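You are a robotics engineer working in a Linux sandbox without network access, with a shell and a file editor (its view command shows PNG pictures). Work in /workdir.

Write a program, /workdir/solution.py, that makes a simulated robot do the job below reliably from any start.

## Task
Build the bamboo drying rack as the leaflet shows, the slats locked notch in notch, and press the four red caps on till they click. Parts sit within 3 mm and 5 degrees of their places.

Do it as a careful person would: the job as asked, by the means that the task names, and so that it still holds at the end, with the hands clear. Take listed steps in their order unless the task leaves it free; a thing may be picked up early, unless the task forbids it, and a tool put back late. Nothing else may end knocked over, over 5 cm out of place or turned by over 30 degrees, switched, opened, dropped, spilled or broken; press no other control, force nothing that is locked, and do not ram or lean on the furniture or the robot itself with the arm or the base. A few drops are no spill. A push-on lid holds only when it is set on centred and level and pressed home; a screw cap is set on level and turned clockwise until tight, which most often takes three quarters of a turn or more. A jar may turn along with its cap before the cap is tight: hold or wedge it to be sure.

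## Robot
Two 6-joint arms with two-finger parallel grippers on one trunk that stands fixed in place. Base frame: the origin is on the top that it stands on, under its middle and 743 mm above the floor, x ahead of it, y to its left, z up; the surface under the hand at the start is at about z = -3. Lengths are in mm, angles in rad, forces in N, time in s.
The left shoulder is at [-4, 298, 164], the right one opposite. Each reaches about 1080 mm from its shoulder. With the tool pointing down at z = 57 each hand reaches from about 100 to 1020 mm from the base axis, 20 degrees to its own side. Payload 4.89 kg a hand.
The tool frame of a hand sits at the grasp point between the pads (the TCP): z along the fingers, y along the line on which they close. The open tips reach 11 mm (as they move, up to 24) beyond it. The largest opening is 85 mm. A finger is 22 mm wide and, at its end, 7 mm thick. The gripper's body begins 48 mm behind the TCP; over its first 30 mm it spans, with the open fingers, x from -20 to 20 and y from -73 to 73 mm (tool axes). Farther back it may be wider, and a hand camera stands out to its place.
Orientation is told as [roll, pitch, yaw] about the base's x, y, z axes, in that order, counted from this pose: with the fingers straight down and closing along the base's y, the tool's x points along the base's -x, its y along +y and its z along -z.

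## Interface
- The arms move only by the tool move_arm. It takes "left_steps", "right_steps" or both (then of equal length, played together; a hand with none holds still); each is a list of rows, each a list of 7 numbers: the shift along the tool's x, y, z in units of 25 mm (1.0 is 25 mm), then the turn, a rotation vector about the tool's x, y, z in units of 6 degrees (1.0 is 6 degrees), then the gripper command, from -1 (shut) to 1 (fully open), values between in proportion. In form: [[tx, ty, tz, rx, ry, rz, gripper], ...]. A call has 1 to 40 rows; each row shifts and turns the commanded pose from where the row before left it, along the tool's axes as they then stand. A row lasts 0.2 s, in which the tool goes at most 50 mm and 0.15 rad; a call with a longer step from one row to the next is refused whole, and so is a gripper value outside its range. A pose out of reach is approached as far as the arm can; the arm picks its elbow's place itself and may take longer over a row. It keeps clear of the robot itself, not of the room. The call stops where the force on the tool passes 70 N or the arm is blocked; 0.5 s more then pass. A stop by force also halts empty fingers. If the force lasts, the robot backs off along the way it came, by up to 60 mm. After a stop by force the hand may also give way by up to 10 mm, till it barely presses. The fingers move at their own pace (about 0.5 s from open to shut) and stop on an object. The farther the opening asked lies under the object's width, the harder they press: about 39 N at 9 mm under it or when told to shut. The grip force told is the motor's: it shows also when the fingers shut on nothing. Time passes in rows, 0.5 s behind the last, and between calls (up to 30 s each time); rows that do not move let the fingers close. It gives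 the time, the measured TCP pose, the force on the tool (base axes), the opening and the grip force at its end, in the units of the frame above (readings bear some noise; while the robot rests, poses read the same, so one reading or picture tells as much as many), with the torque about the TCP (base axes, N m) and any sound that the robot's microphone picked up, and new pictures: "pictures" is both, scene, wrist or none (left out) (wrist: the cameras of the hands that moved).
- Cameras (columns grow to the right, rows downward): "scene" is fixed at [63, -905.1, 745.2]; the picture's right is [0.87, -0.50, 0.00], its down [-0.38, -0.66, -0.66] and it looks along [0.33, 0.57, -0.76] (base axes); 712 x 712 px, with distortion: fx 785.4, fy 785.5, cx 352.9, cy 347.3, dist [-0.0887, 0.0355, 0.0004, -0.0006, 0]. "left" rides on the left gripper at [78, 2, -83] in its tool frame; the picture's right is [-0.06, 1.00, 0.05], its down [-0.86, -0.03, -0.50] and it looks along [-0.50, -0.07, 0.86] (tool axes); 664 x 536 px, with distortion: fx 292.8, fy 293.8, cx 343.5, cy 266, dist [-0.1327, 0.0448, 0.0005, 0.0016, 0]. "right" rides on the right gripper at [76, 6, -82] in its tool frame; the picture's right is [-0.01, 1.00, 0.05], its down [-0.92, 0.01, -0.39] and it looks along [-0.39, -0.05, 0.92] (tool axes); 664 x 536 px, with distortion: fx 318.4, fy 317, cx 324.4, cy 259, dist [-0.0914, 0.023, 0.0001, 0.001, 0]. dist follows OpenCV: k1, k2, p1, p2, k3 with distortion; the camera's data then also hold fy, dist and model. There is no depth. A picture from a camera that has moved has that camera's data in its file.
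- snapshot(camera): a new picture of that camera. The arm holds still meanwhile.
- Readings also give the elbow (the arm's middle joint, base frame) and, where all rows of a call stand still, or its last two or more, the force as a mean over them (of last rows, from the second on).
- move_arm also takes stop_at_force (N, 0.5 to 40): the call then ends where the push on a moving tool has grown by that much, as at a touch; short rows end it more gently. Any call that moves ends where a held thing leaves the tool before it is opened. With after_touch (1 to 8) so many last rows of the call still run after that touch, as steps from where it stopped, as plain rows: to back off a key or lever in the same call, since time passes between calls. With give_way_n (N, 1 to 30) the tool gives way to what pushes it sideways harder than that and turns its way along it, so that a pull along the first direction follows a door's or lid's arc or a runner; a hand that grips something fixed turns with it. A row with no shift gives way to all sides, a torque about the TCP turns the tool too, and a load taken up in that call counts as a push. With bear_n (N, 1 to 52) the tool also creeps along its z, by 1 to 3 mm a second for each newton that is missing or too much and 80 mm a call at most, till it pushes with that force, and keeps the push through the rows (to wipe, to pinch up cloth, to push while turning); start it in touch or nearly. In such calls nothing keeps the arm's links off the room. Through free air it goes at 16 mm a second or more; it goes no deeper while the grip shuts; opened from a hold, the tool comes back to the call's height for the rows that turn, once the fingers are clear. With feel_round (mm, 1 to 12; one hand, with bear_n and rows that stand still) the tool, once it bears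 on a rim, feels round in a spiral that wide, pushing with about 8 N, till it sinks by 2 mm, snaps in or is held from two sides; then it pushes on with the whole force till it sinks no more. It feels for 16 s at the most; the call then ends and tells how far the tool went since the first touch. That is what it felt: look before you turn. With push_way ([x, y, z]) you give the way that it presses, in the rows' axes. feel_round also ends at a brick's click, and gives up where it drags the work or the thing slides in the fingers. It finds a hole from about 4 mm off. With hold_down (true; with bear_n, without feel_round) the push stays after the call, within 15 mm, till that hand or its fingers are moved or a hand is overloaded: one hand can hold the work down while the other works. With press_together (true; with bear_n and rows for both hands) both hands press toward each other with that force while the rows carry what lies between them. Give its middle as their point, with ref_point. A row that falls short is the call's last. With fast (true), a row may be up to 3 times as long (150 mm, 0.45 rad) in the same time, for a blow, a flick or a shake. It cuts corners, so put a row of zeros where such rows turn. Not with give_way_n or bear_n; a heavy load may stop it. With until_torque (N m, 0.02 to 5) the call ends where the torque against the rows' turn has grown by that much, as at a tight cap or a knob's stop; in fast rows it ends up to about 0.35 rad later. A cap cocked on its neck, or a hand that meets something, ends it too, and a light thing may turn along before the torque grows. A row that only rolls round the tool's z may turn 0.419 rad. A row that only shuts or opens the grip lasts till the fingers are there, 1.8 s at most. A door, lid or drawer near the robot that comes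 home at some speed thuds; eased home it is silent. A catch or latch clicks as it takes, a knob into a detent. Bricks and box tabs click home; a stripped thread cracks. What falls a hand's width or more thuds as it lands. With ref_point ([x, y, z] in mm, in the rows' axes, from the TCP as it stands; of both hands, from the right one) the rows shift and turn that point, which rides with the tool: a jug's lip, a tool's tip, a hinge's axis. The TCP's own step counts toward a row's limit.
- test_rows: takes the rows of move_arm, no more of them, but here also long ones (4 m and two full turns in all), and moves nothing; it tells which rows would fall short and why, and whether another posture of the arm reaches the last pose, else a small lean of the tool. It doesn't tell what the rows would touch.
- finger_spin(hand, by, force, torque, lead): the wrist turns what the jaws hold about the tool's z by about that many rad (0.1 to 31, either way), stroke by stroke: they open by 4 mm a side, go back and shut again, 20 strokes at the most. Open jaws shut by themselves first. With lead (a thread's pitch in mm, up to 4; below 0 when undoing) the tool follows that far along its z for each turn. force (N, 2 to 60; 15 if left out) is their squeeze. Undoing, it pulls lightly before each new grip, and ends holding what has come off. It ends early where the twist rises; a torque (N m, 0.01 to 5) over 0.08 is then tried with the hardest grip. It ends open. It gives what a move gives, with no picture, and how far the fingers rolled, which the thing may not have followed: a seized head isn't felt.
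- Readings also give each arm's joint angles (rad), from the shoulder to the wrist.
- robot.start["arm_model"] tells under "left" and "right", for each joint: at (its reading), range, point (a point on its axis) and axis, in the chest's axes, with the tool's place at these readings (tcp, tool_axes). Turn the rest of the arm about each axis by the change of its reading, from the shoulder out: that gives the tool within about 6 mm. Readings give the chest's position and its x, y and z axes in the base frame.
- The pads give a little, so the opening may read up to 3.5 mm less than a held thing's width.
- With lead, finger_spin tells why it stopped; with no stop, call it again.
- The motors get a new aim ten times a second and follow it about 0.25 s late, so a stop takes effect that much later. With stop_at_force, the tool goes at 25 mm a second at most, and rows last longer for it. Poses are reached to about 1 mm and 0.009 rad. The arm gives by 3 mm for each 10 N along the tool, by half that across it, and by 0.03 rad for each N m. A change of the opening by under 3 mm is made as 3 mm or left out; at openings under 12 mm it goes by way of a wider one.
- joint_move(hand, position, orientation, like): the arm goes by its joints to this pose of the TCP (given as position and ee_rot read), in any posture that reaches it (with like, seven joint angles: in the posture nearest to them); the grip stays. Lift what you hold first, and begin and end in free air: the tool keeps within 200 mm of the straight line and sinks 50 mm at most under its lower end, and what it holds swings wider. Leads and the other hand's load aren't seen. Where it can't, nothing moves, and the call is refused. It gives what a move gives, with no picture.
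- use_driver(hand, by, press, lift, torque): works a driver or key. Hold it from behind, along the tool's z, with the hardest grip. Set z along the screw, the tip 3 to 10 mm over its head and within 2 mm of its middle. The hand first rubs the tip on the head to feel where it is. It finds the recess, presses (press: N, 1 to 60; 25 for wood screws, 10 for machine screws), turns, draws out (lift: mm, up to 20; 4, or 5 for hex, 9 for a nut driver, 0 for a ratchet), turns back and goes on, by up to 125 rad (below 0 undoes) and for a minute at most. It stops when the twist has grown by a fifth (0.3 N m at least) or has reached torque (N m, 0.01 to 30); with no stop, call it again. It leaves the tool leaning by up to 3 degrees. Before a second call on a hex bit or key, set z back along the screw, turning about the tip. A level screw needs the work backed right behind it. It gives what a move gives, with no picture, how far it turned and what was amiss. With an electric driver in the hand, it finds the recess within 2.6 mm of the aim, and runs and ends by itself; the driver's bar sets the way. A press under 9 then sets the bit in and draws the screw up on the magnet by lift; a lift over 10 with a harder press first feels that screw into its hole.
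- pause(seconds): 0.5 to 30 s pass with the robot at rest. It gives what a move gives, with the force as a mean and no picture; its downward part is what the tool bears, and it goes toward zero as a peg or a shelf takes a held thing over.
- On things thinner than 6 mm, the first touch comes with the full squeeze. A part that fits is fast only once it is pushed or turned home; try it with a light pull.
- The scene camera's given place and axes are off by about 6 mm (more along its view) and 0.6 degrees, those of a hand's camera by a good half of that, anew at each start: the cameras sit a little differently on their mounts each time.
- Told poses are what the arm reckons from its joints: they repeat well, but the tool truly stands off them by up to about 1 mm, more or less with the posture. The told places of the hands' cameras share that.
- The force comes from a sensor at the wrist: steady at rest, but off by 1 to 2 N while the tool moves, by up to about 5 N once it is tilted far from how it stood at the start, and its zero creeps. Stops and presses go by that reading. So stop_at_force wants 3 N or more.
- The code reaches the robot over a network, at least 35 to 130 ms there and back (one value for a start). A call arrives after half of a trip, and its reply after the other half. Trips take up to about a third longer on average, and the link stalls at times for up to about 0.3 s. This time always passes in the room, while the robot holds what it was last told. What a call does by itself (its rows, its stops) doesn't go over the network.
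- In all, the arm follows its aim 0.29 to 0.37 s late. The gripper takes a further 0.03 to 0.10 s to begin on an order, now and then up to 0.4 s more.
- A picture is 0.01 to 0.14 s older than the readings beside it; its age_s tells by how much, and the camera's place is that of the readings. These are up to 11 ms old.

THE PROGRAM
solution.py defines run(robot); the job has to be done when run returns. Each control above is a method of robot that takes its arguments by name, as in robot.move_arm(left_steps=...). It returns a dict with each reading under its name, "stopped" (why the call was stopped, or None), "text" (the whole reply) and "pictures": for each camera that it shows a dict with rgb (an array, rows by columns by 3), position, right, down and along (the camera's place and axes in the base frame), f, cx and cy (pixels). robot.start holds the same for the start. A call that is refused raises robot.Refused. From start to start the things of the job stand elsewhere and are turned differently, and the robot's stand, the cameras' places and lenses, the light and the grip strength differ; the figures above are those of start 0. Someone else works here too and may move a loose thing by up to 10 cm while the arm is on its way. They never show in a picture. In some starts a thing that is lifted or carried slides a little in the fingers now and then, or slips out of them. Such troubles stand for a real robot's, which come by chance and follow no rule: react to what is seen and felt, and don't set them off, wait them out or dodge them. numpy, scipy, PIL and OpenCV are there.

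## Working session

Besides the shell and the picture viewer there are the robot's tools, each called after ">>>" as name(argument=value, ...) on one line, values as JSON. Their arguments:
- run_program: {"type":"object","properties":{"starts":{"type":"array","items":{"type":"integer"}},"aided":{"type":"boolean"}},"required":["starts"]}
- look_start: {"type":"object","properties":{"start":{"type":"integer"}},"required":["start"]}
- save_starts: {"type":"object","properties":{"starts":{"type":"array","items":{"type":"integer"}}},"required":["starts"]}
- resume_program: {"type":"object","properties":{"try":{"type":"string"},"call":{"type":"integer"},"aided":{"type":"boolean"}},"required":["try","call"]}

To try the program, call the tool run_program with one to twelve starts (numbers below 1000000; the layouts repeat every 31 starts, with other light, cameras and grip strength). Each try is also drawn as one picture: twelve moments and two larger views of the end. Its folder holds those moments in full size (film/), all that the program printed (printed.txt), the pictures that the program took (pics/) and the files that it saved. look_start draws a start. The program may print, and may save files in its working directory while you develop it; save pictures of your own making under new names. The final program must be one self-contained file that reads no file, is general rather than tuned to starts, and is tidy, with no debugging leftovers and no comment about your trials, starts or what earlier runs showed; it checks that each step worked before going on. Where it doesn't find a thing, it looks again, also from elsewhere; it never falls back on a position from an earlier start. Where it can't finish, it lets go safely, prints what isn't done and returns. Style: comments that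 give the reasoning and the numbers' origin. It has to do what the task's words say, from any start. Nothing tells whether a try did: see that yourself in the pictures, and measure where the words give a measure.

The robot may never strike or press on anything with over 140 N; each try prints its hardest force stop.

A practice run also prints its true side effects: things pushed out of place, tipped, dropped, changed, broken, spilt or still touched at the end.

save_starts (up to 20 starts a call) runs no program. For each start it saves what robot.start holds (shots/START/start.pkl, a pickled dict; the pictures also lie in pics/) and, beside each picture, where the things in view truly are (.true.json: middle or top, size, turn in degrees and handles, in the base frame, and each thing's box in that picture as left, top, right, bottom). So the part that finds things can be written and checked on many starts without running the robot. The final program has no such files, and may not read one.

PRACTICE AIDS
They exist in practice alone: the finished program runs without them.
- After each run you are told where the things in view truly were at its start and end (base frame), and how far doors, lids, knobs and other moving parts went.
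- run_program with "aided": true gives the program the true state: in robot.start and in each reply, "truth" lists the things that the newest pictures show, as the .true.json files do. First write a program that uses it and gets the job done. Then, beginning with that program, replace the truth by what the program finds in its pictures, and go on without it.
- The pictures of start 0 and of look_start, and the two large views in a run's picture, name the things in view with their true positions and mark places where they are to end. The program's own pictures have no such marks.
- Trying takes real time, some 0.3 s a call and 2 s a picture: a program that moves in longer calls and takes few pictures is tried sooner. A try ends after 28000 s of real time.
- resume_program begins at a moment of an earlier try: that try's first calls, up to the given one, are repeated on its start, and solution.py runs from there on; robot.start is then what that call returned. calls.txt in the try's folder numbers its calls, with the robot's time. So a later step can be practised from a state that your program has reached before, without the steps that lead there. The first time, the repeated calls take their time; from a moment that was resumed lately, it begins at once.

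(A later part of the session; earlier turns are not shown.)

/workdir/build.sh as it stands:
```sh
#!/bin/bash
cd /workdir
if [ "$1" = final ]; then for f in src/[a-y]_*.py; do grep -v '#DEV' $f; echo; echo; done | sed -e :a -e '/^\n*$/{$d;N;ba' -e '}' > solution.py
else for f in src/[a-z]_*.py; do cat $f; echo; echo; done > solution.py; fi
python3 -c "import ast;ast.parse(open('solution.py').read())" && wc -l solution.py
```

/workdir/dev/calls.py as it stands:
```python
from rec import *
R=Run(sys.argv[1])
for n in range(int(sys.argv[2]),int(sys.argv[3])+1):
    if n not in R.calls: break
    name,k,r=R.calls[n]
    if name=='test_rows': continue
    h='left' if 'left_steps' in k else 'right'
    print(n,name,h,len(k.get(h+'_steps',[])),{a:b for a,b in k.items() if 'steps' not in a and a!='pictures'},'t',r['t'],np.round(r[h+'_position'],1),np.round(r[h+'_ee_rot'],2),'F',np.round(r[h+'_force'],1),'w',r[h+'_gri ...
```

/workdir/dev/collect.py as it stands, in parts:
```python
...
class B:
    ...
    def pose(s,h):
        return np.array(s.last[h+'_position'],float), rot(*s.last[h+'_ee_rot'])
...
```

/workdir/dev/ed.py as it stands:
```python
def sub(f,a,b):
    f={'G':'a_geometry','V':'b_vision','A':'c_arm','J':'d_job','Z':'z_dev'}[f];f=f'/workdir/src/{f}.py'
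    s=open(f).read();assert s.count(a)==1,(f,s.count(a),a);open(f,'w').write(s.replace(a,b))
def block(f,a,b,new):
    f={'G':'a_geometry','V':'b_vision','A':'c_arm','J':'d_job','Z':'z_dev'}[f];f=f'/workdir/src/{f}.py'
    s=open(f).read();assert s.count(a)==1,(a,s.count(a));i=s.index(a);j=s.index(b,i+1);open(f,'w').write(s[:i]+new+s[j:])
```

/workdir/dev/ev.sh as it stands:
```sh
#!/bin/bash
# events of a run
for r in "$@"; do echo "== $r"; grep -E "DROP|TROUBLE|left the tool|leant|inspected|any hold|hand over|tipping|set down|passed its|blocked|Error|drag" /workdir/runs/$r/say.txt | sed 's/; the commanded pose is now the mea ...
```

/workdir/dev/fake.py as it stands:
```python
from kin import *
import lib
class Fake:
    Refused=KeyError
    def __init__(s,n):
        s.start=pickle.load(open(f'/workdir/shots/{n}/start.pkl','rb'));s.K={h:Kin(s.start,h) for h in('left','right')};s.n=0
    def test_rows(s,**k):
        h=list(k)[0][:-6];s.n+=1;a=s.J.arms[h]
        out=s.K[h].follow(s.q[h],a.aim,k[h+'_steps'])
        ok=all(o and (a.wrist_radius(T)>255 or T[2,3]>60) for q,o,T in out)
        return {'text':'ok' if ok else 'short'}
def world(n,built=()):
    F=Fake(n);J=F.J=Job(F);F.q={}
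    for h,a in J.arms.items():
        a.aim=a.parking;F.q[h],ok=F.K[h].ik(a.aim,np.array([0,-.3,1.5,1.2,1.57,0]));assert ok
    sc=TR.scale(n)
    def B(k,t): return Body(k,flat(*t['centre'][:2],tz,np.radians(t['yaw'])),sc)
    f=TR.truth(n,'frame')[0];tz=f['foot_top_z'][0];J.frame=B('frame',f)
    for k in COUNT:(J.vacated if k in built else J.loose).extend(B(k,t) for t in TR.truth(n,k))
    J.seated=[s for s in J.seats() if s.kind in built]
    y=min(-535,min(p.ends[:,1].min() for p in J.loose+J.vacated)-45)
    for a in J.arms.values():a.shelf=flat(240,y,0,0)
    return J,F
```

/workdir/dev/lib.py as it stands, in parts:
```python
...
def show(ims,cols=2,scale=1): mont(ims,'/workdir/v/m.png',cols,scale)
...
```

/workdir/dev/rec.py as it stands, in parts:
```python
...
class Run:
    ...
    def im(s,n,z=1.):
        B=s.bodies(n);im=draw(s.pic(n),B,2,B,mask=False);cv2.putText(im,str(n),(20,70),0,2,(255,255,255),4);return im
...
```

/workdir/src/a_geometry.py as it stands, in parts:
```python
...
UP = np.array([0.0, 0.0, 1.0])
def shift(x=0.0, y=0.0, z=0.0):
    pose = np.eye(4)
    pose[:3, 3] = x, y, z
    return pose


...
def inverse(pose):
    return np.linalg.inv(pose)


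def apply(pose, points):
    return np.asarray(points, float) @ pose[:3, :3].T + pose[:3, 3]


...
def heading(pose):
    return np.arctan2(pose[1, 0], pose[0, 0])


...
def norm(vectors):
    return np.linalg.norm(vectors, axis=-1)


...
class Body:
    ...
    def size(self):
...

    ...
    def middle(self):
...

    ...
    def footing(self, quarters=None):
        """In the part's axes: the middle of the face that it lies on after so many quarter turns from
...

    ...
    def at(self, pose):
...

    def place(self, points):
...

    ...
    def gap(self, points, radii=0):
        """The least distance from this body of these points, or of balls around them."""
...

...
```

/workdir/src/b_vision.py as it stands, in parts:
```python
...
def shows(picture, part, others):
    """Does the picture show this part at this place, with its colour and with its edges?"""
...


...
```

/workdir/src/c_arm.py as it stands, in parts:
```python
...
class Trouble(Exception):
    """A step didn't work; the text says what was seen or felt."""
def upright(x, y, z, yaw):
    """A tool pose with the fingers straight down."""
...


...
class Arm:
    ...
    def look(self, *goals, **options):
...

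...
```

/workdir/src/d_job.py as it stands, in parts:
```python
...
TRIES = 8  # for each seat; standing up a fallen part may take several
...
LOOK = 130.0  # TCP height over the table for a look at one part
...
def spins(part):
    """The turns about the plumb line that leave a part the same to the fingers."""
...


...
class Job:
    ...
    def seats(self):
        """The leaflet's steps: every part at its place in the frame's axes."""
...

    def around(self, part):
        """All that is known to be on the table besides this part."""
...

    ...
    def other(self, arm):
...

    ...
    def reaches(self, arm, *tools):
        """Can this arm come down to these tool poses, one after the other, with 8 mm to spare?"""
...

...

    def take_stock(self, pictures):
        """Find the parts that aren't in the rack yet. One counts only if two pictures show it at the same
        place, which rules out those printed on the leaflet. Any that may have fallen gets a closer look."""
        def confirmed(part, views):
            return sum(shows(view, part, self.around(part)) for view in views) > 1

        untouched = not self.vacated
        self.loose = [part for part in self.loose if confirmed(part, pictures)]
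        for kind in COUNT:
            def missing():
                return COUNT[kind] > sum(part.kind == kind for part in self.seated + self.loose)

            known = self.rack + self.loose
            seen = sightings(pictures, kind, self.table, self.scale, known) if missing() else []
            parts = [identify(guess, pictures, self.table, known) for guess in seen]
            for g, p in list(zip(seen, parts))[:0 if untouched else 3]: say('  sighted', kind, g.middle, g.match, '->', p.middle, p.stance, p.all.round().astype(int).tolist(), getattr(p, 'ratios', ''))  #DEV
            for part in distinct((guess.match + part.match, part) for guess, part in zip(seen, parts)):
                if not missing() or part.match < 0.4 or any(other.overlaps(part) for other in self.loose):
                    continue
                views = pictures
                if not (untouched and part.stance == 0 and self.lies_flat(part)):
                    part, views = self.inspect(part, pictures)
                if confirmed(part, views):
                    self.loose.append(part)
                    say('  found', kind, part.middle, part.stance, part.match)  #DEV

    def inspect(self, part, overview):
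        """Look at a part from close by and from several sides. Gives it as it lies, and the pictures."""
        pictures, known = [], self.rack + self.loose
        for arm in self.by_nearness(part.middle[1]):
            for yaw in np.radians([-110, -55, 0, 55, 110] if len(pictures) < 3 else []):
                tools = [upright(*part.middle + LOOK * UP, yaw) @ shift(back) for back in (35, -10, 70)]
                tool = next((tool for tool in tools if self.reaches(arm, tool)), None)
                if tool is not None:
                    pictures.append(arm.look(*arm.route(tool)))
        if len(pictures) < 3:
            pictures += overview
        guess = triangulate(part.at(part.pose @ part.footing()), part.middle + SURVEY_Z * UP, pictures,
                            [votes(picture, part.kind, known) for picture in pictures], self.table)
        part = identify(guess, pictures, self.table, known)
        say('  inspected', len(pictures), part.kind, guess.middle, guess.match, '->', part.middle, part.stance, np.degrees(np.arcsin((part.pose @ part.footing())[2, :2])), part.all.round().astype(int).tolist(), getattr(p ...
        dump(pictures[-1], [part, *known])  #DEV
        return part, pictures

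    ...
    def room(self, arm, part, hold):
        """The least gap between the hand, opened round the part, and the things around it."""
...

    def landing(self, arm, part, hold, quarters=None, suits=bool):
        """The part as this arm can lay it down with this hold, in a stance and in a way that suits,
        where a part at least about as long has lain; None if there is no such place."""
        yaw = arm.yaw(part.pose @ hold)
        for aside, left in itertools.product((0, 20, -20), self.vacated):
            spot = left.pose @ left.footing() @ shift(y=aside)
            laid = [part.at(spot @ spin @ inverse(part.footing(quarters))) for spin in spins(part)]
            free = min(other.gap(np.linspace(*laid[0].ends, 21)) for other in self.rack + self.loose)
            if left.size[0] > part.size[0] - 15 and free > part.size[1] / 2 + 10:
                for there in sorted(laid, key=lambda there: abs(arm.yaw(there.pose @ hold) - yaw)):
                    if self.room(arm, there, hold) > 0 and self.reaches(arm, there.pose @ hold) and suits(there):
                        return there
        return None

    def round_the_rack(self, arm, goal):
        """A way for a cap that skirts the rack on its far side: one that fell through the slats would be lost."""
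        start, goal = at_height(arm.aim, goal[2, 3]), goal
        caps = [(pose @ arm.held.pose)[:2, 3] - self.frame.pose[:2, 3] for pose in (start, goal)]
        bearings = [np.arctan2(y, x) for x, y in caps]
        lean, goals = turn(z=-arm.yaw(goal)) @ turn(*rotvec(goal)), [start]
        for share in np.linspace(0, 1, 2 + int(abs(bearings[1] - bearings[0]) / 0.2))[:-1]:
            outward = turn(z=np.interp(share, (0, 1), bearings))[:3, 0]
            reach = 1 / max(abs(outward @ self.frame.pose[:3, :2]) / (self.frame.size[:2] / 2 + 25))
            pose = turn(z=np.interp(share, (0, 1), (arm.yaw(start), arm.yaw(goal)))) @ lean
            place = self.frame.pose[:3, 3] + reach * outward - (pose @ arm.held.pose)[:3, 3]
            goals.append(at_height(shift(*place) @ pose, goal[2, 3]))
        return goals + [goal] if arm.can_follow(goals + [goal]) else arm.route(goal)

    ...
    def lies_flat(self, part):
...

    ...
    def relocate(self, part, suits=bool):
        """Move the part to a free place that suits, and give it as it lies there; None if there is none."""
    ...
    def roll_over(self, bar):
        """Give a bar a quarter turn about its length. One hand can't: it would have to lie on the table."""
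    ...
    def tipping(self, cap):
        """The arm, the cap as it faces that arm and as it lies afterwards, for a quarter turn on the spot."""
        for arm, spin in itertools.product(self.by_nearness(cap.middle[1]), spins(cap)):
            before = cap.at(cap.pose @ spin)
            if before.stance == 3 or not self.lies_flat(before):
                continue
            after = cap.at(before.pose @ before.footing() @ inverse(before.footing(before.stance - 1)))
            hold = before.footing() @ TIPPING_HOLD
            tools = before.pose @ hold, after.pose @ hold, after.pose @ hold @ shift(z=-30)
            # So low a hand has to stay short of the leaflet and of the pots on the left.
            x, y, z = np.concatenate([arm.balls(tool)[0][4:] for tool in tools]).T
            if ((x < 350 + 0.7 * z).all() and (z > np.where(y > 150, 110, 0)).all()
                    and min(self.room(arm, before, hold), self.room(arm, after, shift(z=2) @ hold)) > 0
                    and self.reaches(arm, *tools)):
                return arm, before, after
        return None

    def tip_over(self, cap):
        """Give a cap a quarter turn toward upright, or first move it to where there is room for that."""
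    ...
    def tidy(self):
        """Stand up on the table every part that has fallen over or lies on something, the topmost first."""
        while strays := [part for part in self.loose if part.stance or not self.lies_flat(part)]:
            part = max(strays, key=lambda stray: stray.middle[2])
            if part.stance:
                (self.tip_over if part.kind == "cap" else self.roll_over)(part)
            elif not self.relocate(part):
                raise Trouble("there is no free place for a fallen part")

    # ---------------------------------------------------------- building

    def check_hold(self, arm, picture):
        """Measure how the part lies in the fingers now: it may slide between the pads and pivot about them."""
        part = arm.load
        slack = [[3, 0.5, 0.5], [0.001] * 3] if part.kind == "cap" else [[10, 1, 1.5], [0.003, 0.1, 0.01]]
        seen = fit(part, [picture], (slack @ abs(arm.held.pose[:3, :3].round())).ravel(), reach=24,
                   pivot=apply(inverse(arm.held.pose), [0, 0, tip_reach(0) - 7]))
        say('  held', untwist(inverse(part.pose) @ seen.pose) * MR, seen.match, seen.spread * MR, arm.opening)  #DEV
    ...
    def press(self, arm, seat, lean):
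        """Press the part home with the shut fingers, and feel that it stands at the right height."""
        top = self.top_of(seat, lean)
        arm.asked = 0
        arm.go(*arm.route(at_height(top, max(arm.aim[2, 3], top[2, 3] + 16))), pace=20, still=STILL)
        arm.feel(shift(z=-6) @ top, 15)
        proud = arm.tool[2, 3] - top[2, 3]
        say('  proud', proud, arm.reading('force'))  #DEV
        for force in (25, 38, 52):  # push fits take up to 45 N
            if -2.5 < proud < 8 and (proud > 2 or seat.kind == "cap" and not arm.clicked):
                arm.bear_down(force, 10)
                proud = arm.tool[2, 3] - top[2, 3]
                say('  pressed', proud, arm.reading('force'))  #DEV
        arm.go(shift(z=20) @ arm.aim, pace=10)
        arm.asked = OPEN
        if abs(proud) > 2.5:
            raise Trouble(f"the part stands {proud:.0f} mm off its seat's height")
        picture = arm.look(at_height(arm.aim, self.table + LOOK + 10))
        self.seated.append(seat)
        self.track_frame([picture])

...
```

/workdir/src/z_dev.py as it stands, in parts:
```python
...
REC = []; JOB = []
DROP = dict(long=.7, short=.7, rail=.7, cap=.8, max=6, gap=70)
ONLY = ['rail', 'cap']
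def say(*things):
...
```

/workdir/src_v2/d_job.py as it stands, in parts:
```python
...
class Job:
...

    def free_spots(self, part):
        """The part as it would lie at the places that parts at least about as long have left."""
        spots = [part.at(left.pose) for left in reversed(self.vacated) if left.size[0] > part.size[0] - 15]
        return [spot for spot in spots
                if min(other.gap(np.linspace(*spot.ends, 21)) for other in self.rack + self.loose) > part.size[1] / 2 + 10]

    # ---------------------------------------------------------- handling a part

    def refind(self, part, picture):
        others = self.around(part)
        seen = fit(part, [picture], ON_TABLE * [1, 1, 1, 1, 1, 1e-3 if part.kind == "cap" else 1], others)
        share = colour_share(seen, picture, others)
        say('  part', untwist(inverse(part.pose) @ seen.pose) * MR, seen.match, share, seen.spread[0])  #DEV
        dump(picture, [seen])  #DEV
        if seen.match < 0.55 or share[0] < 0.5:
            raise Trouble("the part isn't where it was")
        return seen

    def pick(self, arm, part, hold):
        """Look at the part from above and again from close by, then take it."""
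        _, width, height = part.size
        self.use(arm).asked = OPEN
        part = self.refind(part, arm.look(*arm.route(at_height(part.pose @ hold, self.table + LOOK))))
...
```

View /workdir/v/m.png

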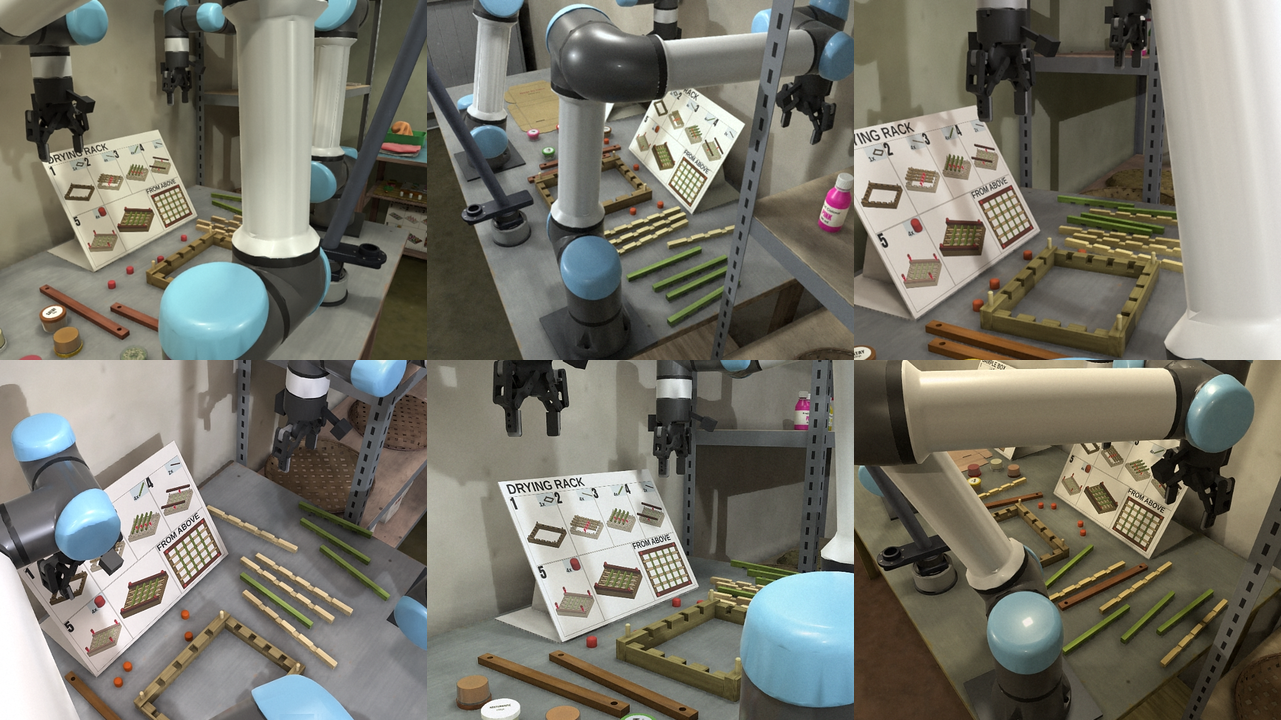

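```bash
cd /workdir/dev && python3 - <<'E'
from ed import *
block('J','    def landing(','    def round_the_rack','''    def free_spots(self, part):
        """Footings on the table with finger room for this part, where one at least about as long has lain."""
        for aside, left in itertools.product((0, 20, -20), self.vacated):
            spare = (left.size[0] - part.size[0]) / 2 + 8
            for along in (x for x in (0, -35, 35, -70, 70, -105, 105) if abs(x) < spare):
                spot = left.pose @ left.footing() @ shift(along, aside)
                spine = np.linspace(*part.at(spot).ends, 21)
                if all(other.gap(spine) > part.size[1] / 2 + 10 for other in self.rack + self.loose):
                    yield spot

    def landing(self, arm, part, hold, quarters=None, suits=bool):
        """The part as this arm can lay it down with this hold, in a stance and in a way that suits;
        None if there is no such place."""
        yaw = arm.yaw(part.pose @ hold)
        for spot in self.free_spots(part):
            laid = [part.at(spot @ spin @ inverse(part.footing(quarters))) for spin in spins(part.at(spot))]
            for there in sorted(laid, key=lambda there: abs(arm.yaw(there.pose @ hold) - yaw)):
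                if self.room(arm, there, hold) > 0 and suits(there) and self.reaches(arm, there.pose @ hold):
                    return there
        return None

''')
sub('J','''                tools = [upright(*part.middle + LOOK * UP, yaw) @ shift(back) for back in (35, -10, 70)]
''','''                tools = [shift(*dodge) @ upright(*part.middle + LOOK * UP, yaw) @ shift(35)
                         for dodge in ((0, 0), (-45, 0), (0, 50), (50, 0), (0, 100), (50, 60), (110, 20))]
''')
sub('J','''    def inspect(self, part, overview):''','''    def inspect(self, part, overview=()):''')
sub('J','''            pictures += overview
''','''            pictures += overview
        if not pictures:
            raise Trouble("neither camera gets near the part")
''')
block('J','        while strays :=','    # ---------------------------------------------------------- building','''        for _ in range(TRIES):
            strays = [part for part in self.loose if part.stance or not self.lies_flat(part)]
            if not strays:
                return
            part = max(strays, key=lambda stray: stray.middle[2])
            if part.stance:
                (self.tip_over if part.kind == "cap" else self.roll_over)(part)
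            elif not self.relocate(part):
                raise Trouble("there is no free place for a fallen part")
            part, views = self.inspect(self.loose.pop())
            if not self.confirmed(part, views):
                raise Trouble("the part doesn't lie where it was put down")
            self.loose.append(part)
        raise Trouble("a part doesn't stay upright")

''')
sub('J','''    def take_stock(self, pictures):
        """Find the parts that aren't in the rack yet. One counts only if two pictures show it at the same
        place, which rules out those printed on the leaflet. Any that may have fallen gets a closer look."""
        def confirmed(part, views):
            return sum(shows(view, part, self.around(part)) for view in views) > 1

''','''    def confirmed(self, part, pictures):
        """A part counts only if two pictures show it at the same place, which rules out those on the leaflet."""
        return sum(shows(picture, part, self.around(part)) for picture in pictures) > 1

    def take_stock(self, pictures):
        """Find the parts that aren't in the rack yet. Any that may have fallen gets a closer look."""
''')
sub('J','if confirmed(part, pictures)]','if self.confirmed(part, pictures)]')
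sub('J','                if confirmed(part, views):','                if self.confirmed(part, views):')
E
cat > t15.py <<'E'
from fake import *
lib.say=lambda *a:None
class Done(Exception):pass
for n in range(int(sys.argv[1]),31,2):
    out=[n]
    for built,kind in (((),'long'),(('long',),'short'),(('long','short'),'rail')):
      for st in (1,3):
        J,F=world(n,built);seat=[s for s in J.seats() if s.kind==kind][0]
        P=sorted([p for p in J.loose if p.kind==kind],key=lambda p:norm(p.middle-apply(J.frame.pose,seat.middle)))
        p=P[0];J.loose.remove(p);J.vacated.append(p);q=p.at(p.pose@inverse(p.footing(st)));J.loose.append(q)
        def pick(arm,*a):raise Done(arm.hand[0])
        J.pick=pick
        try:J.roll_over(q)
        except Done as e:out.append('%s%d'%(e,F.n))
        except Trouble as e:out.append('FAIL(%d,%d)'%tuple(q.middle[:2]))
    J,F=world(n,('long','short','rail'));p=J.loose.pop();J.vacated.append(p);q=p.at(p.pose@inverse(p.footing(1)));J.loose.append(q);J.pick=lambda *a:None
    def sd(arm,there,lift=0):raise Done((arm.hand[0],lift,there.middle[:2].round(),int(np.degrees(heading(there.pose@there.footing())))))
    J.set_down=sd;t=time.time()
    try:J.tip_over(q)
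    except Done as e:out+=[*e.args[0],F.n,round(time.time()-t)]
    except Trouble as e:out.append('CAPFAIL')
    print(*out,flush=True)
E
(timeout 560 python3 t15.py 0 & timeout 560 python3 t15.py 1; wait) | sort -n
```

```text
0 r4 r4 l4 l4 r4 r4 r 0 [257.  23.] -172 5 7
1 r4 r4 r4 r5 l4 l4 r 0 [ 275. -159.] 145 3 1
2 r4 r4 r5 r6 l4 l4 r 0 [ 253. -149.] 177 3 1
3 r4 r5 r5 r4 l4 l4 r 0 [ 318. -142.] 118 3 1
4 r4 r4 r4 r4 l5 l5 r 0 [ 339. -286.] 89 3 0
5 r4 r4 r4 r4 l4 l4 r 0 [ 267. -216.] -37 3 1
6 r5 r4 r4 r5 l4 l4 r 0 [ 231. -126.] 168 3 1
7 r5 r4 r4 r4 l4 l4 r 0 [ 330. -385.] 84 6 3
8 r4 r4 r4 r4 l4 l4 r 0 [ 314. -163.] 85 3 0
9 r5 r4 r4 r5 l4 l4 r 0 [ 246. -129.] -175 5 1
10 r4 r4 r4 r4 l4 l4 r 0 [ 325. -198.] 92 4 1
11 r4 r4 r4 r4 l4 l4 l 0 [ 231. -207.] -15 22 10
12 r4 r4 r4 r4 l4 l4 r 0 [ 334. -218.] 90 3 0
13 r4 r5 r4 r4 l4 l4 r 0 [ 303. -298.] 101 5 2
14 r4 r4 r4 r4 l4 l4 r 0 [ 305. -348.] 104 11 2
15 r4 r4 r4 r4 l4 l4 r 0 [ 268. -162.] 151 3 1
16 r5 r6 r4 r4 l4 l4 r 0 [ 312. -364.] 96 4 3
17 r4 r4 r4 r4 l4 l4 l 0 [ 318. -204.] 110 3 1
18 r4 r4 r5 r4 l4 l4 l 0 [ 254. -184.] -29 3 1
19 r4 r4 r4 r5 l4 l4 l 0 [ 262. -193.] -35 4 1
20 r4 r8 r4 r8 l6 l4 l 0 [248. -74.] 133 3 1
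21 r4 r4 r4 r4 l4 l4 r 0 [ 235. -171.] -17 3 1
22 r5 r4 r5 r4 l4 l5 r 0 [ 319. -267.] 92 5 5
23 r4 r4 l4 l4 l4 l4 r 0 [ 338. -232.] 91 3 1
24 r4 r5 l4 l4 r5 r4 l 0 [ 275. -118.] 144 4 1
25 l4 l4 r4 r5 l4 l4 r 0 [ 310. -209.] 91 4 2
26 r4 r7 r4 r5 l4 l4 r 0 [ 301. -228.] 115 3 1
27 r4 r7 r4 r5 l5 l4 l 0 [ 331. -149.] 113 3 1
28 r4 r4 r4 r5 l4 l4 r 0 [ 235. -218.] -33 3 1
29 r4 r4 r4 r4 l4 l4 r 0 [ 309. -200.] 89 3 1
30 r4 r5 r4 r5 l4 l4 r 0 [ 342. -222.] 87 3 2
```

```bash
cd /workdir/dev && python3 - <<'E'
from ed import *
sub('J','''            # So low a hand has to stay short of the leaflet and of the pots on the left.''','''            # So low a hand has to stay between the camera's pole and the leaflet, and off the pots on the left.''')
sub('J','if ((x < 350 + 0.7 * z).all() and (z > np.where(y > 150, 110, 0)).all()','if (((x > 140) & (x < 350 + 0.7 * z) & ((y < 150) | (z > 110))).all()')
sub('J','(proud > 2 or seat.kind == "cap" and not arm.clicked)','(proud > 1.5 or seat.kind == "cap" and not arm.clicked)')
sub('Z','''long=.7, short=.7, rail=.7, cap=.8, max=6, gap=70)
ONLY = ['rail', 'cap']''','''long=.35, short=.35, rail=.5, cap=.6, max=8, gap=80)
ONLY = []''')
E
cd .. && ./build.sh
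```

```text
1703 solution.py
```

>>> run_program(starts=[124,126,128,132], aided=true)

```text
start 124: the program ran to its end; ended at 1399 s after 579 calls; force stops 0; side effects: none; picture: runs/019_start124/film.png
truly, at the start (base frame, mm): rack frame middle [280.0, -171.0, 24.0], turned -2.0 degrees; long slat middle [385.0, -307.0, 5.0], turned 6.0 degrees; short slat middle [355.0, -639.0, 5.0], turned 7.0 degrees; long slat middle [403.0, -341.0, 5.0], turned 9.0 degrees; short slat middle [462.0, -501.0, 5.0], turned 1.0 degrees; long slat middle [422.0, -383.0, 5.0], turned -174.0 degrees; short slat middle [396.0, -554.0, 5.0], turned 6.0 degrees; long slat middle [411.0, -581.0, 5.0], turned -174.0 degrees; short slat middle [292.0, 28.0, 5.0], turned 8.0 degrees; top rail middle [269.0, 101.0, 3.0], turned 3.0 degrees; top rail middle [379.0, -460.0, 3.0], turned 12.0 degrees; peg cap middle [468.0, -6.0, 5.0], turned 154.0 degrees; peg cap middle [451.0, 73.0, 5.0], turned -23.0 degrees; peg cap middle [489.0, -167.0, 5.0], turned 97.0 degrees; peg cap middle [456.0, -182.0, 5.0], turned -144.0 degrees; leaflet middle [631.0, -142.0, 130.0], turned -82.0 degrees
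truly, at the end (base frame, mm): rack frame middle [280.0, -174.0, 24.0], turned -2.0 degrees; long slat middle [283.0, -117.0, 16.0], turned -3.0 degrees; short slat middle [208.0, -171.0, 22.0], turned 88.0 degrees; long slat middle [281.0, -155.0, 16.0], turned -2.0 degrees; short slat middle [304.0, -175.0, 22.0], turned 88.0 degrees; long slat middle [279.0, -193.0, 16.0], turned 178.0 degrees; short slat middle [256.0, -173.0, 22.0], turned 88.0 degrees; long slat middle [277.0, -231.0, 16.0], turned -2.0 degrees; short slat middle [352.0, -177.0, 22.0], turned 88.0 degrees; top rail middle [284.0, -78.0, 35.0], turned -2.0 degrees; top rail middle [275.0, -269.0, 35.0], turned -2.0 degrees; peg cap middle [400.0, -83.0, 49.0], turned -176.0 degrees; peg cap middle [168.0, -73.0, 49.0], turned 125.0 degrees; peg cap middle [159.0, -264.0, 49.0], turned -77.0 degrees; peg cap middle [392.0, -274.0, 49.0], turned -176.0 degrees
long slat: the part has slipped out of the fingers
short slat: the part has slipped out of the fingers
rail: the part has slipped out of the fingers
cap: the part has slipped out of the fingers
cap: the part has slipped out of the fingers
The rack is built and its four caps are pressed on.

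start 126: the program ran to its end; ended at 1530 s after 686 calls; force stops 0; side effects: none; picture: runs/019_start126/film.png
truly, at the start (base frame, mm): rack frame middle [282.0, 53.0, 23.0], turned -2.0 degrees; long slat middle [323.0, -153.0, 2.0], turned -3.0 degrees; short slat middle [304.0, -326.0, 2.0], turned -2.0 degrees; long slat middle [321.0, -190.0, 2.0], turned 0.0 degrees; short slat middle [342.0, -388.0, 2.0], turned 178.0 degrees; long slat middle [308.0, -225.0, 2.0], turned 2.0 degrees; short slat middle [355.0, -427.0, 2.0], turned -1.0 degrees; long slat middle [488.0, -301.0, 2.0], turned -11.0 degrees; short slat middle [318.0, -481.0, 2.0], turned -176.0 degrees; top rail middle [340.0, 260.0, -1.0], turned -4.0 degrees; top rail middle [279.0, 216.0, -1.0], turned 0.0 degrees; peg cap middle [463.0, 305.0, 2.0], turned 55.0 degrees; peg cap middle [428.0, -112.0, 2.0], turned -86.0 degrees; peg cap middle [469.0, 101.0, 2.0], turned 98.0 degrees; peg cap middle [341.0, -97.0, 2.0], turned -6.0 degrees; leaflet middle [594.0, 10.0, 126.0], turned -93.0 degrees
truly, at the end (base frame, mm): rack frame middle [282.0, 54.0, 23.0], turned -2.0 degrees; long slat middle [284.0, 117.0, 14.0], turned -2.0 degrees; short slat middle [362.0, 51.0, 21.0], turned 88.0 degrees; long slat middle [283.0, 75.0, 14.0], turned -2.0 degrees; short slat middle [309.0, 53.0, 21.0], turned -92.0 degrees; long slat middle [282.0, 33.0, 14.0], turned -2.0 degrees; short slat middle [255.0, 55.0, 21.0], turned 88.0 degrees; long slat middle [279.0, -10.0, 14.0], turned -2.0 degrees; short slat middle [203.0, 56.0, 21.0], turned -92.0 degrees; top rail middle [297.0, 203.0, -1.0], turned -6.0 degrees; top rail middle [287.0, 159.0, 35.0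], turned -2.0 degrees; peg cap middle [463.0, 305.0, 2.0], turned 55.0 degrees; peg cap middle [428.0, -112.0, 2.0], turned -86.0 degrees; peg cap middle [469.0, 101.0, 2.0], turned 98.0 degrees; peg cap middle [341.0, -97.0, 2.0], turned -6.0 degrees; lid middle [392.0, -676.0, 444.0], turned -93.0 degrees
truly, parts that move: light switch rocker turns from -7 (shut) to 7 (open) degrees: 7 at the start, 7 to 7 on the way, 7 at the end
long slat: the part has slipped out of the fingers
short slat: the part has slipped out of the fingers
short slat: the part has slipped out of the fingers
rail: the part has slipped out of the fingers
rail: the part isn't where it was
rail: the fingers met something beside the part
rail: the fingers met something beside the part
rail: the fingers met something beside the part
rail: the fingers met something beside the part
rail: the fingers met something beside the part
rail: the fingers met something beside the part
rail: the fingers met something beside the part
Stopped: a rail isn't in after 8 tries
Not done. Still to fit: 1 x rail, 4 x cap

start 128: the program ran to its end; ended at 1126 s after 406 calls; force stops 0; side effects: none; picture: runs/019_start128/film.png
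truly, at the start (base frame, mm): rack frame middle [327.0, -90.0, 19.0], turned -79.0 degrees; long slat middle [339.0, -286.0, 0.0], turned -1.0 degrees; short slat middle [420.0, -450.0, 0.0], turned 1.0 degrees; long slat middle [340.0, -337.0, 0.0], turned 9.0 degrees; short slat middle [435.0, -416.0, 0.0], turned 3.0 degrees; long slat middle [389.0, -368.0, 0.0], turned 12.0 degrees; short slat middle [369.0, -557.0, 0.0], turned 16.0 degrees; long slat middle [391.0, -508.0, 0.0], turned 12.0 degrees; short slat middle [540.0, -555.0, 0.0], turned 9.0 degrees; top rail middle [297.0, 119.0, -2.0], turned 7.0 degrees; top rail middle [334.0, 86.0, -2.0], turned 6.0 degrees; peg cap middle [445.0, 17.0, 0.0], turned 92.0 degrees; peg cap middle [408.0, -247.0, 0.0], turned 15.0 degrees; peg cap middle [470.0, -57.0, 0.0], turned 99.0 degrees; peg cap middle [493.0, -189.0, 0.0], turned 94.0 degrees; leaflet middle [620.0, -99.0, 125.0], turned -83.0 degrees
truly, at the end (base frame, mm): rack frame middle [328.0, -90.0, 19.0], turned -79.0 degrees; long slat middle [384.0, -79.0, 11.0], turned 101.0 degrees; short slat middle [420.0, -450.0, 0.0], turned 1.0 degrees; long slat middle [347.0, -86.0, 11.0], turned 101.0 degrees; short slat middle [435.0, -416.0, 0.0], turned 3.0 degrees; long slat middle [309.0, -93.0, 11.0], turned 101.0 degrees; short slat middle [369.0, -557.0, 0.0], turned 16.0 degrees; long slat middle [303.0, -68.0, 27.0], turned 99.0 degrees; short slat middle [540.0, -555.0, 0.0], turned 9.0 degrees; top rail middle [297.0, 119.0, -2.0], turned 7.0 degrees; top rail middle [334.0, 86.0, -2.0], turned 6.0 degrees; peg cap middle [445.0, 17.0, 0.0], turned 92.0 degrees; peg cap middle [408.0, -247.0, 0.0], turned 15.0 degrees; peg cap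 middle [470.0, -57.0, 0.0], turned 99.0 degrees; peg cap middle [493.0, -189.0, 0.0], turned 94.0 degrees
truly, parts that move: sample box wall top turns from 90 (shut) to 0 (open) degrees: -0 at the start, -0 to -0 on the way, -0 at the end
solution.py:609: RuntimeWarning: invalid value encountered in divide
  dips.append(1 - (middle / np.minimum(one, other)).min())
long slat: the part has slipped out of the fingers
long slat: the part has slipped out of the fingers
long slat: no such part is in view
long slat: no such part is in view
long slat: no such part is in view
long slat: no such part is in view
long slat: no such part is in view
long slat: no such part is in view
long slat: the part isn't where it was
Stopped: a long slat isn't in after 8 tries
Not done. Still to fit: 1 x long slat, 4 x short slat, 2 x rail, 4 x cap

start 132: the program ran to its end; ended at 1621 s after 683 calls; force stops 0; side effects: none; picture: runs/019_start132/film.png
truly, at the start (base frame, mm): rack frame middle [331.0, 35.0, 25.0], turned -89.0 degrees; long slat middle [314.0, -163.0, 6.0], turned -5.0 degrees; short slat middle [371.0, -437.0, 6.0], turned -2.0 degrees; long slat middle [553.0, -337.0, 6.0], turned 7.0 degrees; short slat middle [408.0, -500.0, 6.0], turned 7.0 degrees; long slat middle [378.0, -244.0, 6.0], turned -1.0 degrees; short slat middle [284.0, -385.0, 6.0], turned -8.0 degrees; long slat middle [358.0, -281.0, 6.0], turned 1.0 degrees; short slat middle [378.0, -205.0, 6.0], turned -3.0 degrees; top rail middle [370.0, 281.0, 4.0], turned 14.0 degrees; top rail middle [454.0, 217.0, 4.0], turned -2.0 degrees; peg cap middle [509.0, 121.0, 6.0], turned -52.0 degrees; peg cap middle [462.0, -12.0, 6.0], turned 71.0 degrees; peg cap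 middle [498.0, 157.0, 6.0], turned -79.0 degrees; peg cap middle [505.0, -48.0, 6.0], turned 82.0 degrees; leaflet middle [638.0, -31.0, 131.0], turned -90.0 degrees
truly, at the end (base frame, mm): rack frame middle [332.0, 35.0, 25.0], turned -89.0 degrees; long slat middle [390.0, 36.0, 18.0], turned 91.0 degrees; short slat middle [331.0, 59.0, 24.0], turned 1.0 degrees; long slat middle [274.0, 34.0, 18.0], turned 91.0 degrees; short slat middle [331.0, 107.0, 24.0], turned 1.0 degrees; long slat middle [351.0, 36.0, 18.0], turned 91.0 degrees; short slat middle [332.0, 11.0, 24.0], turned 1.0 degrees; long slat middle [312.0, 35.0, 18.0], turned 91.0 degrees; short slat middle [333.0, -38.0, 24.0], turned 1.0 degrees; top rail middle [235.0, 34.0, 37.0], turned -89.0 degrees; top rail middle [428.0, 36.0, 37.0], turned -89.0 degrees; peg cap middle [234.0, 152.0, 51.0], turned 121.0 degrees; peg cap middle [430.0, -81.0, 51.0], turned 27.0 degrees; peg cap middle [427.0, 154.0, 52.0], turned -30.0 degrees; peg cap middle [237.0, -84.0, 51.0], turned -91.0 degrees
long slat: the part isn't where it was
short slat: the part has slipped out of the fingers
short slat: the part has slipped out of the fingers
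rail: the part has slipped out of the fingers
cap: the part has slipped out of the fingers
cap: the part has slipped out of the fingers
The rack is built and its four caps are pressed on.
```

```bash
cd /workdir/dev; ./ev.sh 019_start124 019_start132 | cut -c1-150; ./ev.sh 019_start126 | head -34 | cut -c1-150;  ./ev.sh 019_start128 | cut -c1-150
```

```text
== 019_start124
#107 DROP long 11 26
#146   inspected 5 long [345.3 -535.7 7.8] 1.18 -> [346.1 -535.4 2.8] 3 [-0.0 -0.0] [36, 46, 73, 73, 41, 58, 97, 97] 
#147   any hold right long 3 [346.1 -535.4 2.8] [-61.9 0.0 28.3] [-14.0 0.0] berth 134.76 room 4.33
#151   hand over [320.0 -240.0 84.2] 170.00 180.00 [385.2 -306.9 4.5]
#168   set down [385.2 -306.9 4.5] 0 0.33
#182   inspected 5 long [385.8 -306.8 9.8] 1.32 -> [385.2 -307.5 4.6] 0 [0.0 -0.0] [92, 92, 41, 63, 80, 79, 57, 39] 
#211 DROP short 5 21
#246   inspected 5 short [309.9 18.1 9.7] 1.41 -> [305.4 17.2 4.7] 0 [-0.0 -0.0] [93, 95, 40, 56, 76, 76, 38, 52] 
#345 DROP rail 10 17
#380   inspected 5 rail [339.4 -334.6 7.7] 1.33 -> [344.4 -334.2 2.9] 0 [0.0 -0.0] [99, 99, 37, 46] 
#432 DROP cap 3 15
#470   inspected 5 cap [455.5 -181.3 3.8] 1.49 -> [455.2 -181.5 4.4] 0 [-0.0 0.0] [100, 100, 43, 55, 43, 61, 41, 60, 55, 63, 49, 63, 57, 63] [0.0 0.0]
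#523 DROP cap 5 22
#559   inspected 5 cap [444.6 -167.2 3.8] 1.49 -> [444.3 -167.4 4.4] 0 [0.0 0.0] [100, 100, 46, 61, 46, 61, 46, 60, 54, 62, 50, 61, 51, 60] [0.0 0.0]
== 019_start132
#47 TROUBLE the part isn't where it was
#151 DROP short 12 17
#186   inspected 5 short [301.4 -41.6 41.3] 1.12 -> [305.8 -41.1 35.7] 0 [-3.7 -11.8] [52, 94, 50, 64, 53, 77, 51, 67] 
#188   any hold left short 0 [305.8 -41.1 35.7] [-2.9 0.0 27.5] [7.0 0.0] berth 189.17 room 4.30
#196   set down [240.0 -171.4 6.2] 0 0.25
#209   inspected 5 short [244.0 -171.8 9.2] 1.40 -> [240.8 -173.1 6.7] 0 [0.0 0.0] [96, 94, 47, 61, 81, 82, 45, 55] 
#235 DROP short 14 24
#270   inspected 5 short [306.3 -124.9 9.3] 1.39 -> [302.8 -124.7 6.7] 0 [0.0 -0.0] [93, 94, 51, 58, 82, 83, 53, 50] 
#312   any hold right short 0 [409.4 -500.3 6.0] [-90.7 0.0 26.3] [0.0 0.0] berth 17.14 room 4.47
#322   set down [240.0 -171.4 6.2] 0 -0.12
#368 DROP rail 9 27
#405   inspected 5 rail [300.7 219.2 11.1] 1.36 -> [304.6 219.0 4.5] 0 [0.0 -0.0] [96, 96, 29, 40] 
#451 DROP cap 9 26
#486   inspected 5 cap [459.6 -124.0 5.2] 1.48 -> [459.3 -123.8 7.0] 1 [-0.0 0.0] [44, 51, 87, 91, 87, 91, 47, 48, 49, 50, 49, 54, 68, 75] [0.0 35.8]
#487   any hold right cap 1 [459.3 -123.8 7.0] [3.0 0.0 26.3] [0.0 0.0] berth 196.71 room 4.48
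#497   set down [344.5 -180.8 7.1] 1 0.21
#509   inspected 5 cap [344.5 -180.8 5.2] 1.49 -> [345.6 -182.1 7.0] 1 [-0.0 -0.0] [48, 63, 90, 92, 91, 91, 57, 58, 60, 62, 63, 65, 80, 81] [9.2 38.1]
#510   tipping right 1 [345.6 -182.1 7.0] 100.72
#517   set down [345.6 -182.1 6.1] 0 1.17
#530   inspected 5 cap [345.6 -182.1 5.2] 1.49 -> [345.6 -182.4 6.1] 0 [-0.0 -0.0] [100, 100, 60, 61, 64, 65, 59, 64, 57, 59, 54, 62, 63, 64] [0.0 0.0
#581 DROP cap 17 28
#616   inspected 5 cap [330.2 211.4 5.2] 1.49 -> [329.3 211.7 7.0] 1 [-0.0 0.0] [47, 55, 85, 89, 85, 88, 48, 51, 52, 56, 50, 55, 79, 77] [0.1 16.3]
#617   any hold left cap 1 [329.3 211.7 7.0] [0.0 0.0 26.3] [0.0 0.0] berth 383.81 room 4.50
#627   set down [344.5 -180.8 7.1] 1 -0.47
#641   inspected 5 cap [344.5 -180.8 5.2] 1.49 -> [344.1 -181.7 7.0] 1 [-0.0 -0.0] [46, 62, 98, 98, 97, 98, 64, 64, 64, 65, 64, 69, 88, 86] [3.7 41.0]
#642   tipping right 1 [344.1 -181.7 7.0] 98.50
#649   set down [344.1 -181.7 6.0] 0 1.78
#662   inspected 5 cap [344.1 -181.7 5.2] 1.49 -> [346.0 -181.3 6.0] 0 [-0.0 -0.0] [100, 100, 51, 61, 62, 65, 59, 61, 59, 59, 59, 65, 61, 64] [0.0 0.0
== 019_start126
#102    ! 262.30 ['row 5 (right hand): the held thing left the tool']
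#139   inspected 5 long [485.2 -299.9 9.9] 1.35 -> [486.4 -300.0 2.1] 0 [0.0 0.0] [89, 88, 49, 51, 70, 70, 43, 64] 
#164 DROP short 11 24
#202   inspected 5 short [310.2 -130.6 27.2] 1.25 -> [313.7 -128.3 20.6] 0 [9.2 12.5] [35, 96, 27, 48, 37, 74, 28, 46] 
#203   any hold right short 0 [313.7 -128.3 20.6] [2.9 0.0 27.5] [-7.0 0.0] berth 154.47 room 18.69
#211   set down [323.5 -152.8 1.5] 0 0.57
#223   inspected 5 short [324.0 -152.9 5.9] 1.37 -> [322.5 -153.5 2.1] 0 [-0.0 0.0] [95, 94, 41, 58, 77, 77, 33, 53] 
#277   any hold right short 0 [317.8 -480.8 1.2] [57.6 4.1 29.4] [0.0 -10.0] berth 21.56 room 4.29
#285    ! 696.80 ['row 5 (right hand): the held thing left the tool']
#318   inspected 4 short [326.4 -473.7 3.7] 1.27 -> [321.4 -474.0 -0.4] 1 [-0.0 0.0] [47, 56, 89, 91, 42, 53, 70, 68] 
#319   any hold right short 1 [321.4 -474.0 -0.4] [2.9 4.1 30.6] [-7.0 -9.9] berth 22.59 room 4.49
#323   hand over [320.0 -180.0 81.4] 4.03 0.00 [323.5 -152.8 1.5]
#340   set down [323.5 -152.8 1.5] 0 1.09
#355   inspected 5 short [328.5 -153.1 7.7] 1.38 -> [323.1 -153.4 2.0] 0 [-0.0 0.0] [97, 98, 42, 58, 79, 79, 38, 52] 
#384 DROP rail 3 9
#422   inspected 5 rail [277.6 214.7 3.9] 1.33 -> [278.9 215.1 -0.3] 0 [-0.0 -0.0] [99, 98, 32, 43] 
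#449 TROUBLE the part isn't where it was
#485   inspected 5 rail [295.2 202.7 3.9] 1.29 -> [296.5 202.7 -0.0] 0 [0.0 0.0] [96, 95, 33, 43] 
#491 TROUBLE the fingers met something beside the part
#523 TROUBLE the fingers met something beside the part
#556 TROUBLE the fingers met something beside the part
#587 TROUBLE the fingers met something beside the part
#619 TROUBLE the fingers met something beside the part
#650 TROUBLE the fingers met something beside the part
#682 TROUBLE the fingers met something beside the part
== 019_start128
#72 DROP long 12 22
#107   inspected 5 long [305.4 -223.1 31.6] 1.16 -> [305.3 -223.5 27.2] 0 [-0.1 -0.8] [22, 89, 33, 47, 47, 80, 30, 55] 
#108   any hold right long 0 [305.3 -223.5 27.2] [0.0 0.0 26.3] [0.0 0.0] berth 305.58 room 3.40
#116   set down [338.8 -285.2 0.0] 0 0.30
#128   inspected 5 long [334.2 -285.2 5.5] 1.37 -> [338.5 -285.9 0.1] 0 [-0.0 -0.0] [87, 85, 40, 57, 74, 71, 42, 43] 
#170 DROP long 20 25
#206   inspected 3 long [582.0 -635.1 1.5] 0.76 -> [582.9 -634.3 2.1] 2 [0.3 -25.5] [24, 24, 29, 29, 33, 52, 27, 28] 
#206 TROUBLE no such part is in view
#238   inspected 5 long [304.0 -77.1 45.2] 0.51 -> [303.7 -70.4 27.3] 0 [-0.0 -0.2] [26, 76, 22, 48, 40, 76, 21, 48] 
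#246   inspected 3 long [597.2 -632.0 -0.4] 0.84 -> [597.3 -636.3 0.2] 2 [-0.0 -0.0] [24, 22, 28, 28, 35, 37, 27, 25] 
#246 TROUBLE no such part is in view
#275   inspected 3 long [577.4 -635.7 -0.4] 0.75 -> [578.1 -636.4 1.0] 2 [-0.5 -19.5] [23, 24, 28, 28, 33, 40, 24, 26] 
#275 TROUBLE no such part is in view
#306   inspected 3 long [590.1 -633.9 1.5] 0.77 -> [595.7 -636.6 0.3] 2 [0.0 0.0] [21, 23, 29, 29, 33, 37, 25, 26] 
#306 TROUBLE no such part is in view
#338   inspected 5 long [299.8 -48.2 41.3] 0.54 -> [299.5 -44.6 27.1] 0 [-0.1 -0.7] [43, 56, 20, 34, 32, 52, 24, 34] 
#338 TROUBLE no such part is in view
#367   inspected 3 long [584.1 -633.9 -0.4] 0.75 -> [580.7 -635.1 1.3] 2 [0.3 -25.4] [23, 24, 28, 27, 33, 52, 26, 27] 
#367 TROUBLE no such part is in view
#398   inspected 3 long [581.0 -635.2 1.5] 0.75 -> [579.0 -635.2 1.8] 2 [0.2 -23.1] [21, 24, 27, 28, 35, 51, 26, 23] 
#399   any hold right long 2 [579.0 -635.2 1.8] [2.9 8.1 32.9] [-7.0 -19.8] berth 32.97 room -0.64
#403   hand over [320.0 -240.0 80.0] 2.97 0.00 [338.8 -285.2 -1.9]
#404 TROUBLE the part isn't where it was
```

```bash
cd /workdir/dev && grep -E "^#(48[5-9]|49[01]) " ../runs/019_start126/say.txt | cut -c1-170; python3 calls.py 019_start126 488 492; python3 - <<'E'
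from rec import *
R=Run('019_start126');R2=Run('019_start128')
show([R.im(489),R.im(490),R2.im(238),R2.im(338)],2,.45)
E
```

```text
#485   inspected 5 rail [295.2 202.7 3.9] 1.29 -> [296.5 202.7 -0.0] 0 [0.0 0.0] [96, 95, 33, 43] 
#485   found rail [296.5 202.7 -0.0] 0 0.96
#488 rail left [296.5 202.7] -5.71 -1.94 0.00 381.22
#489   part [0.0 0.3 -0.1 -0.0 0.1 0.2] 0.98 (0.92 0.00 1.00) 0.24
#490   part [0.2 0.2 -0.1 -0.0 -0.0 0.4] 0.97 (0.93 0.00 0.81) 0.12
#491 TROUBLE the fingers met something beside the part
489 move_arm left 22 {} t 1149.5 [248.9 207.5 123. ] [-0.   0.  -0.1] F [ 0.   0.7 -0.1] w 84.8 g 0.1  
490 move_arm left 7 {} t 1151.8 [248.9 208.2  44.2] [-0.   0.  -0.1] F [0.2 0.2 0.1] w 29.0 g 0.2  
491 move_arm left 13 {'stop_at_force': 6} t 1155.3 [249.5 207.3  23.8] [-0.   0.  -0.1] F [0.9 0.8 0.3] w 28.7 g 0.0  stopped in row 13 (left hand): the force on the tool changed by as much as was asked; the 
492 move_arm left 3 {} t 1156.6 [249.3 207.7  53.5] [-0.   0.  -0.1] F [-0.1  0.5 -0.8] w 29.0 g 0.1  
```

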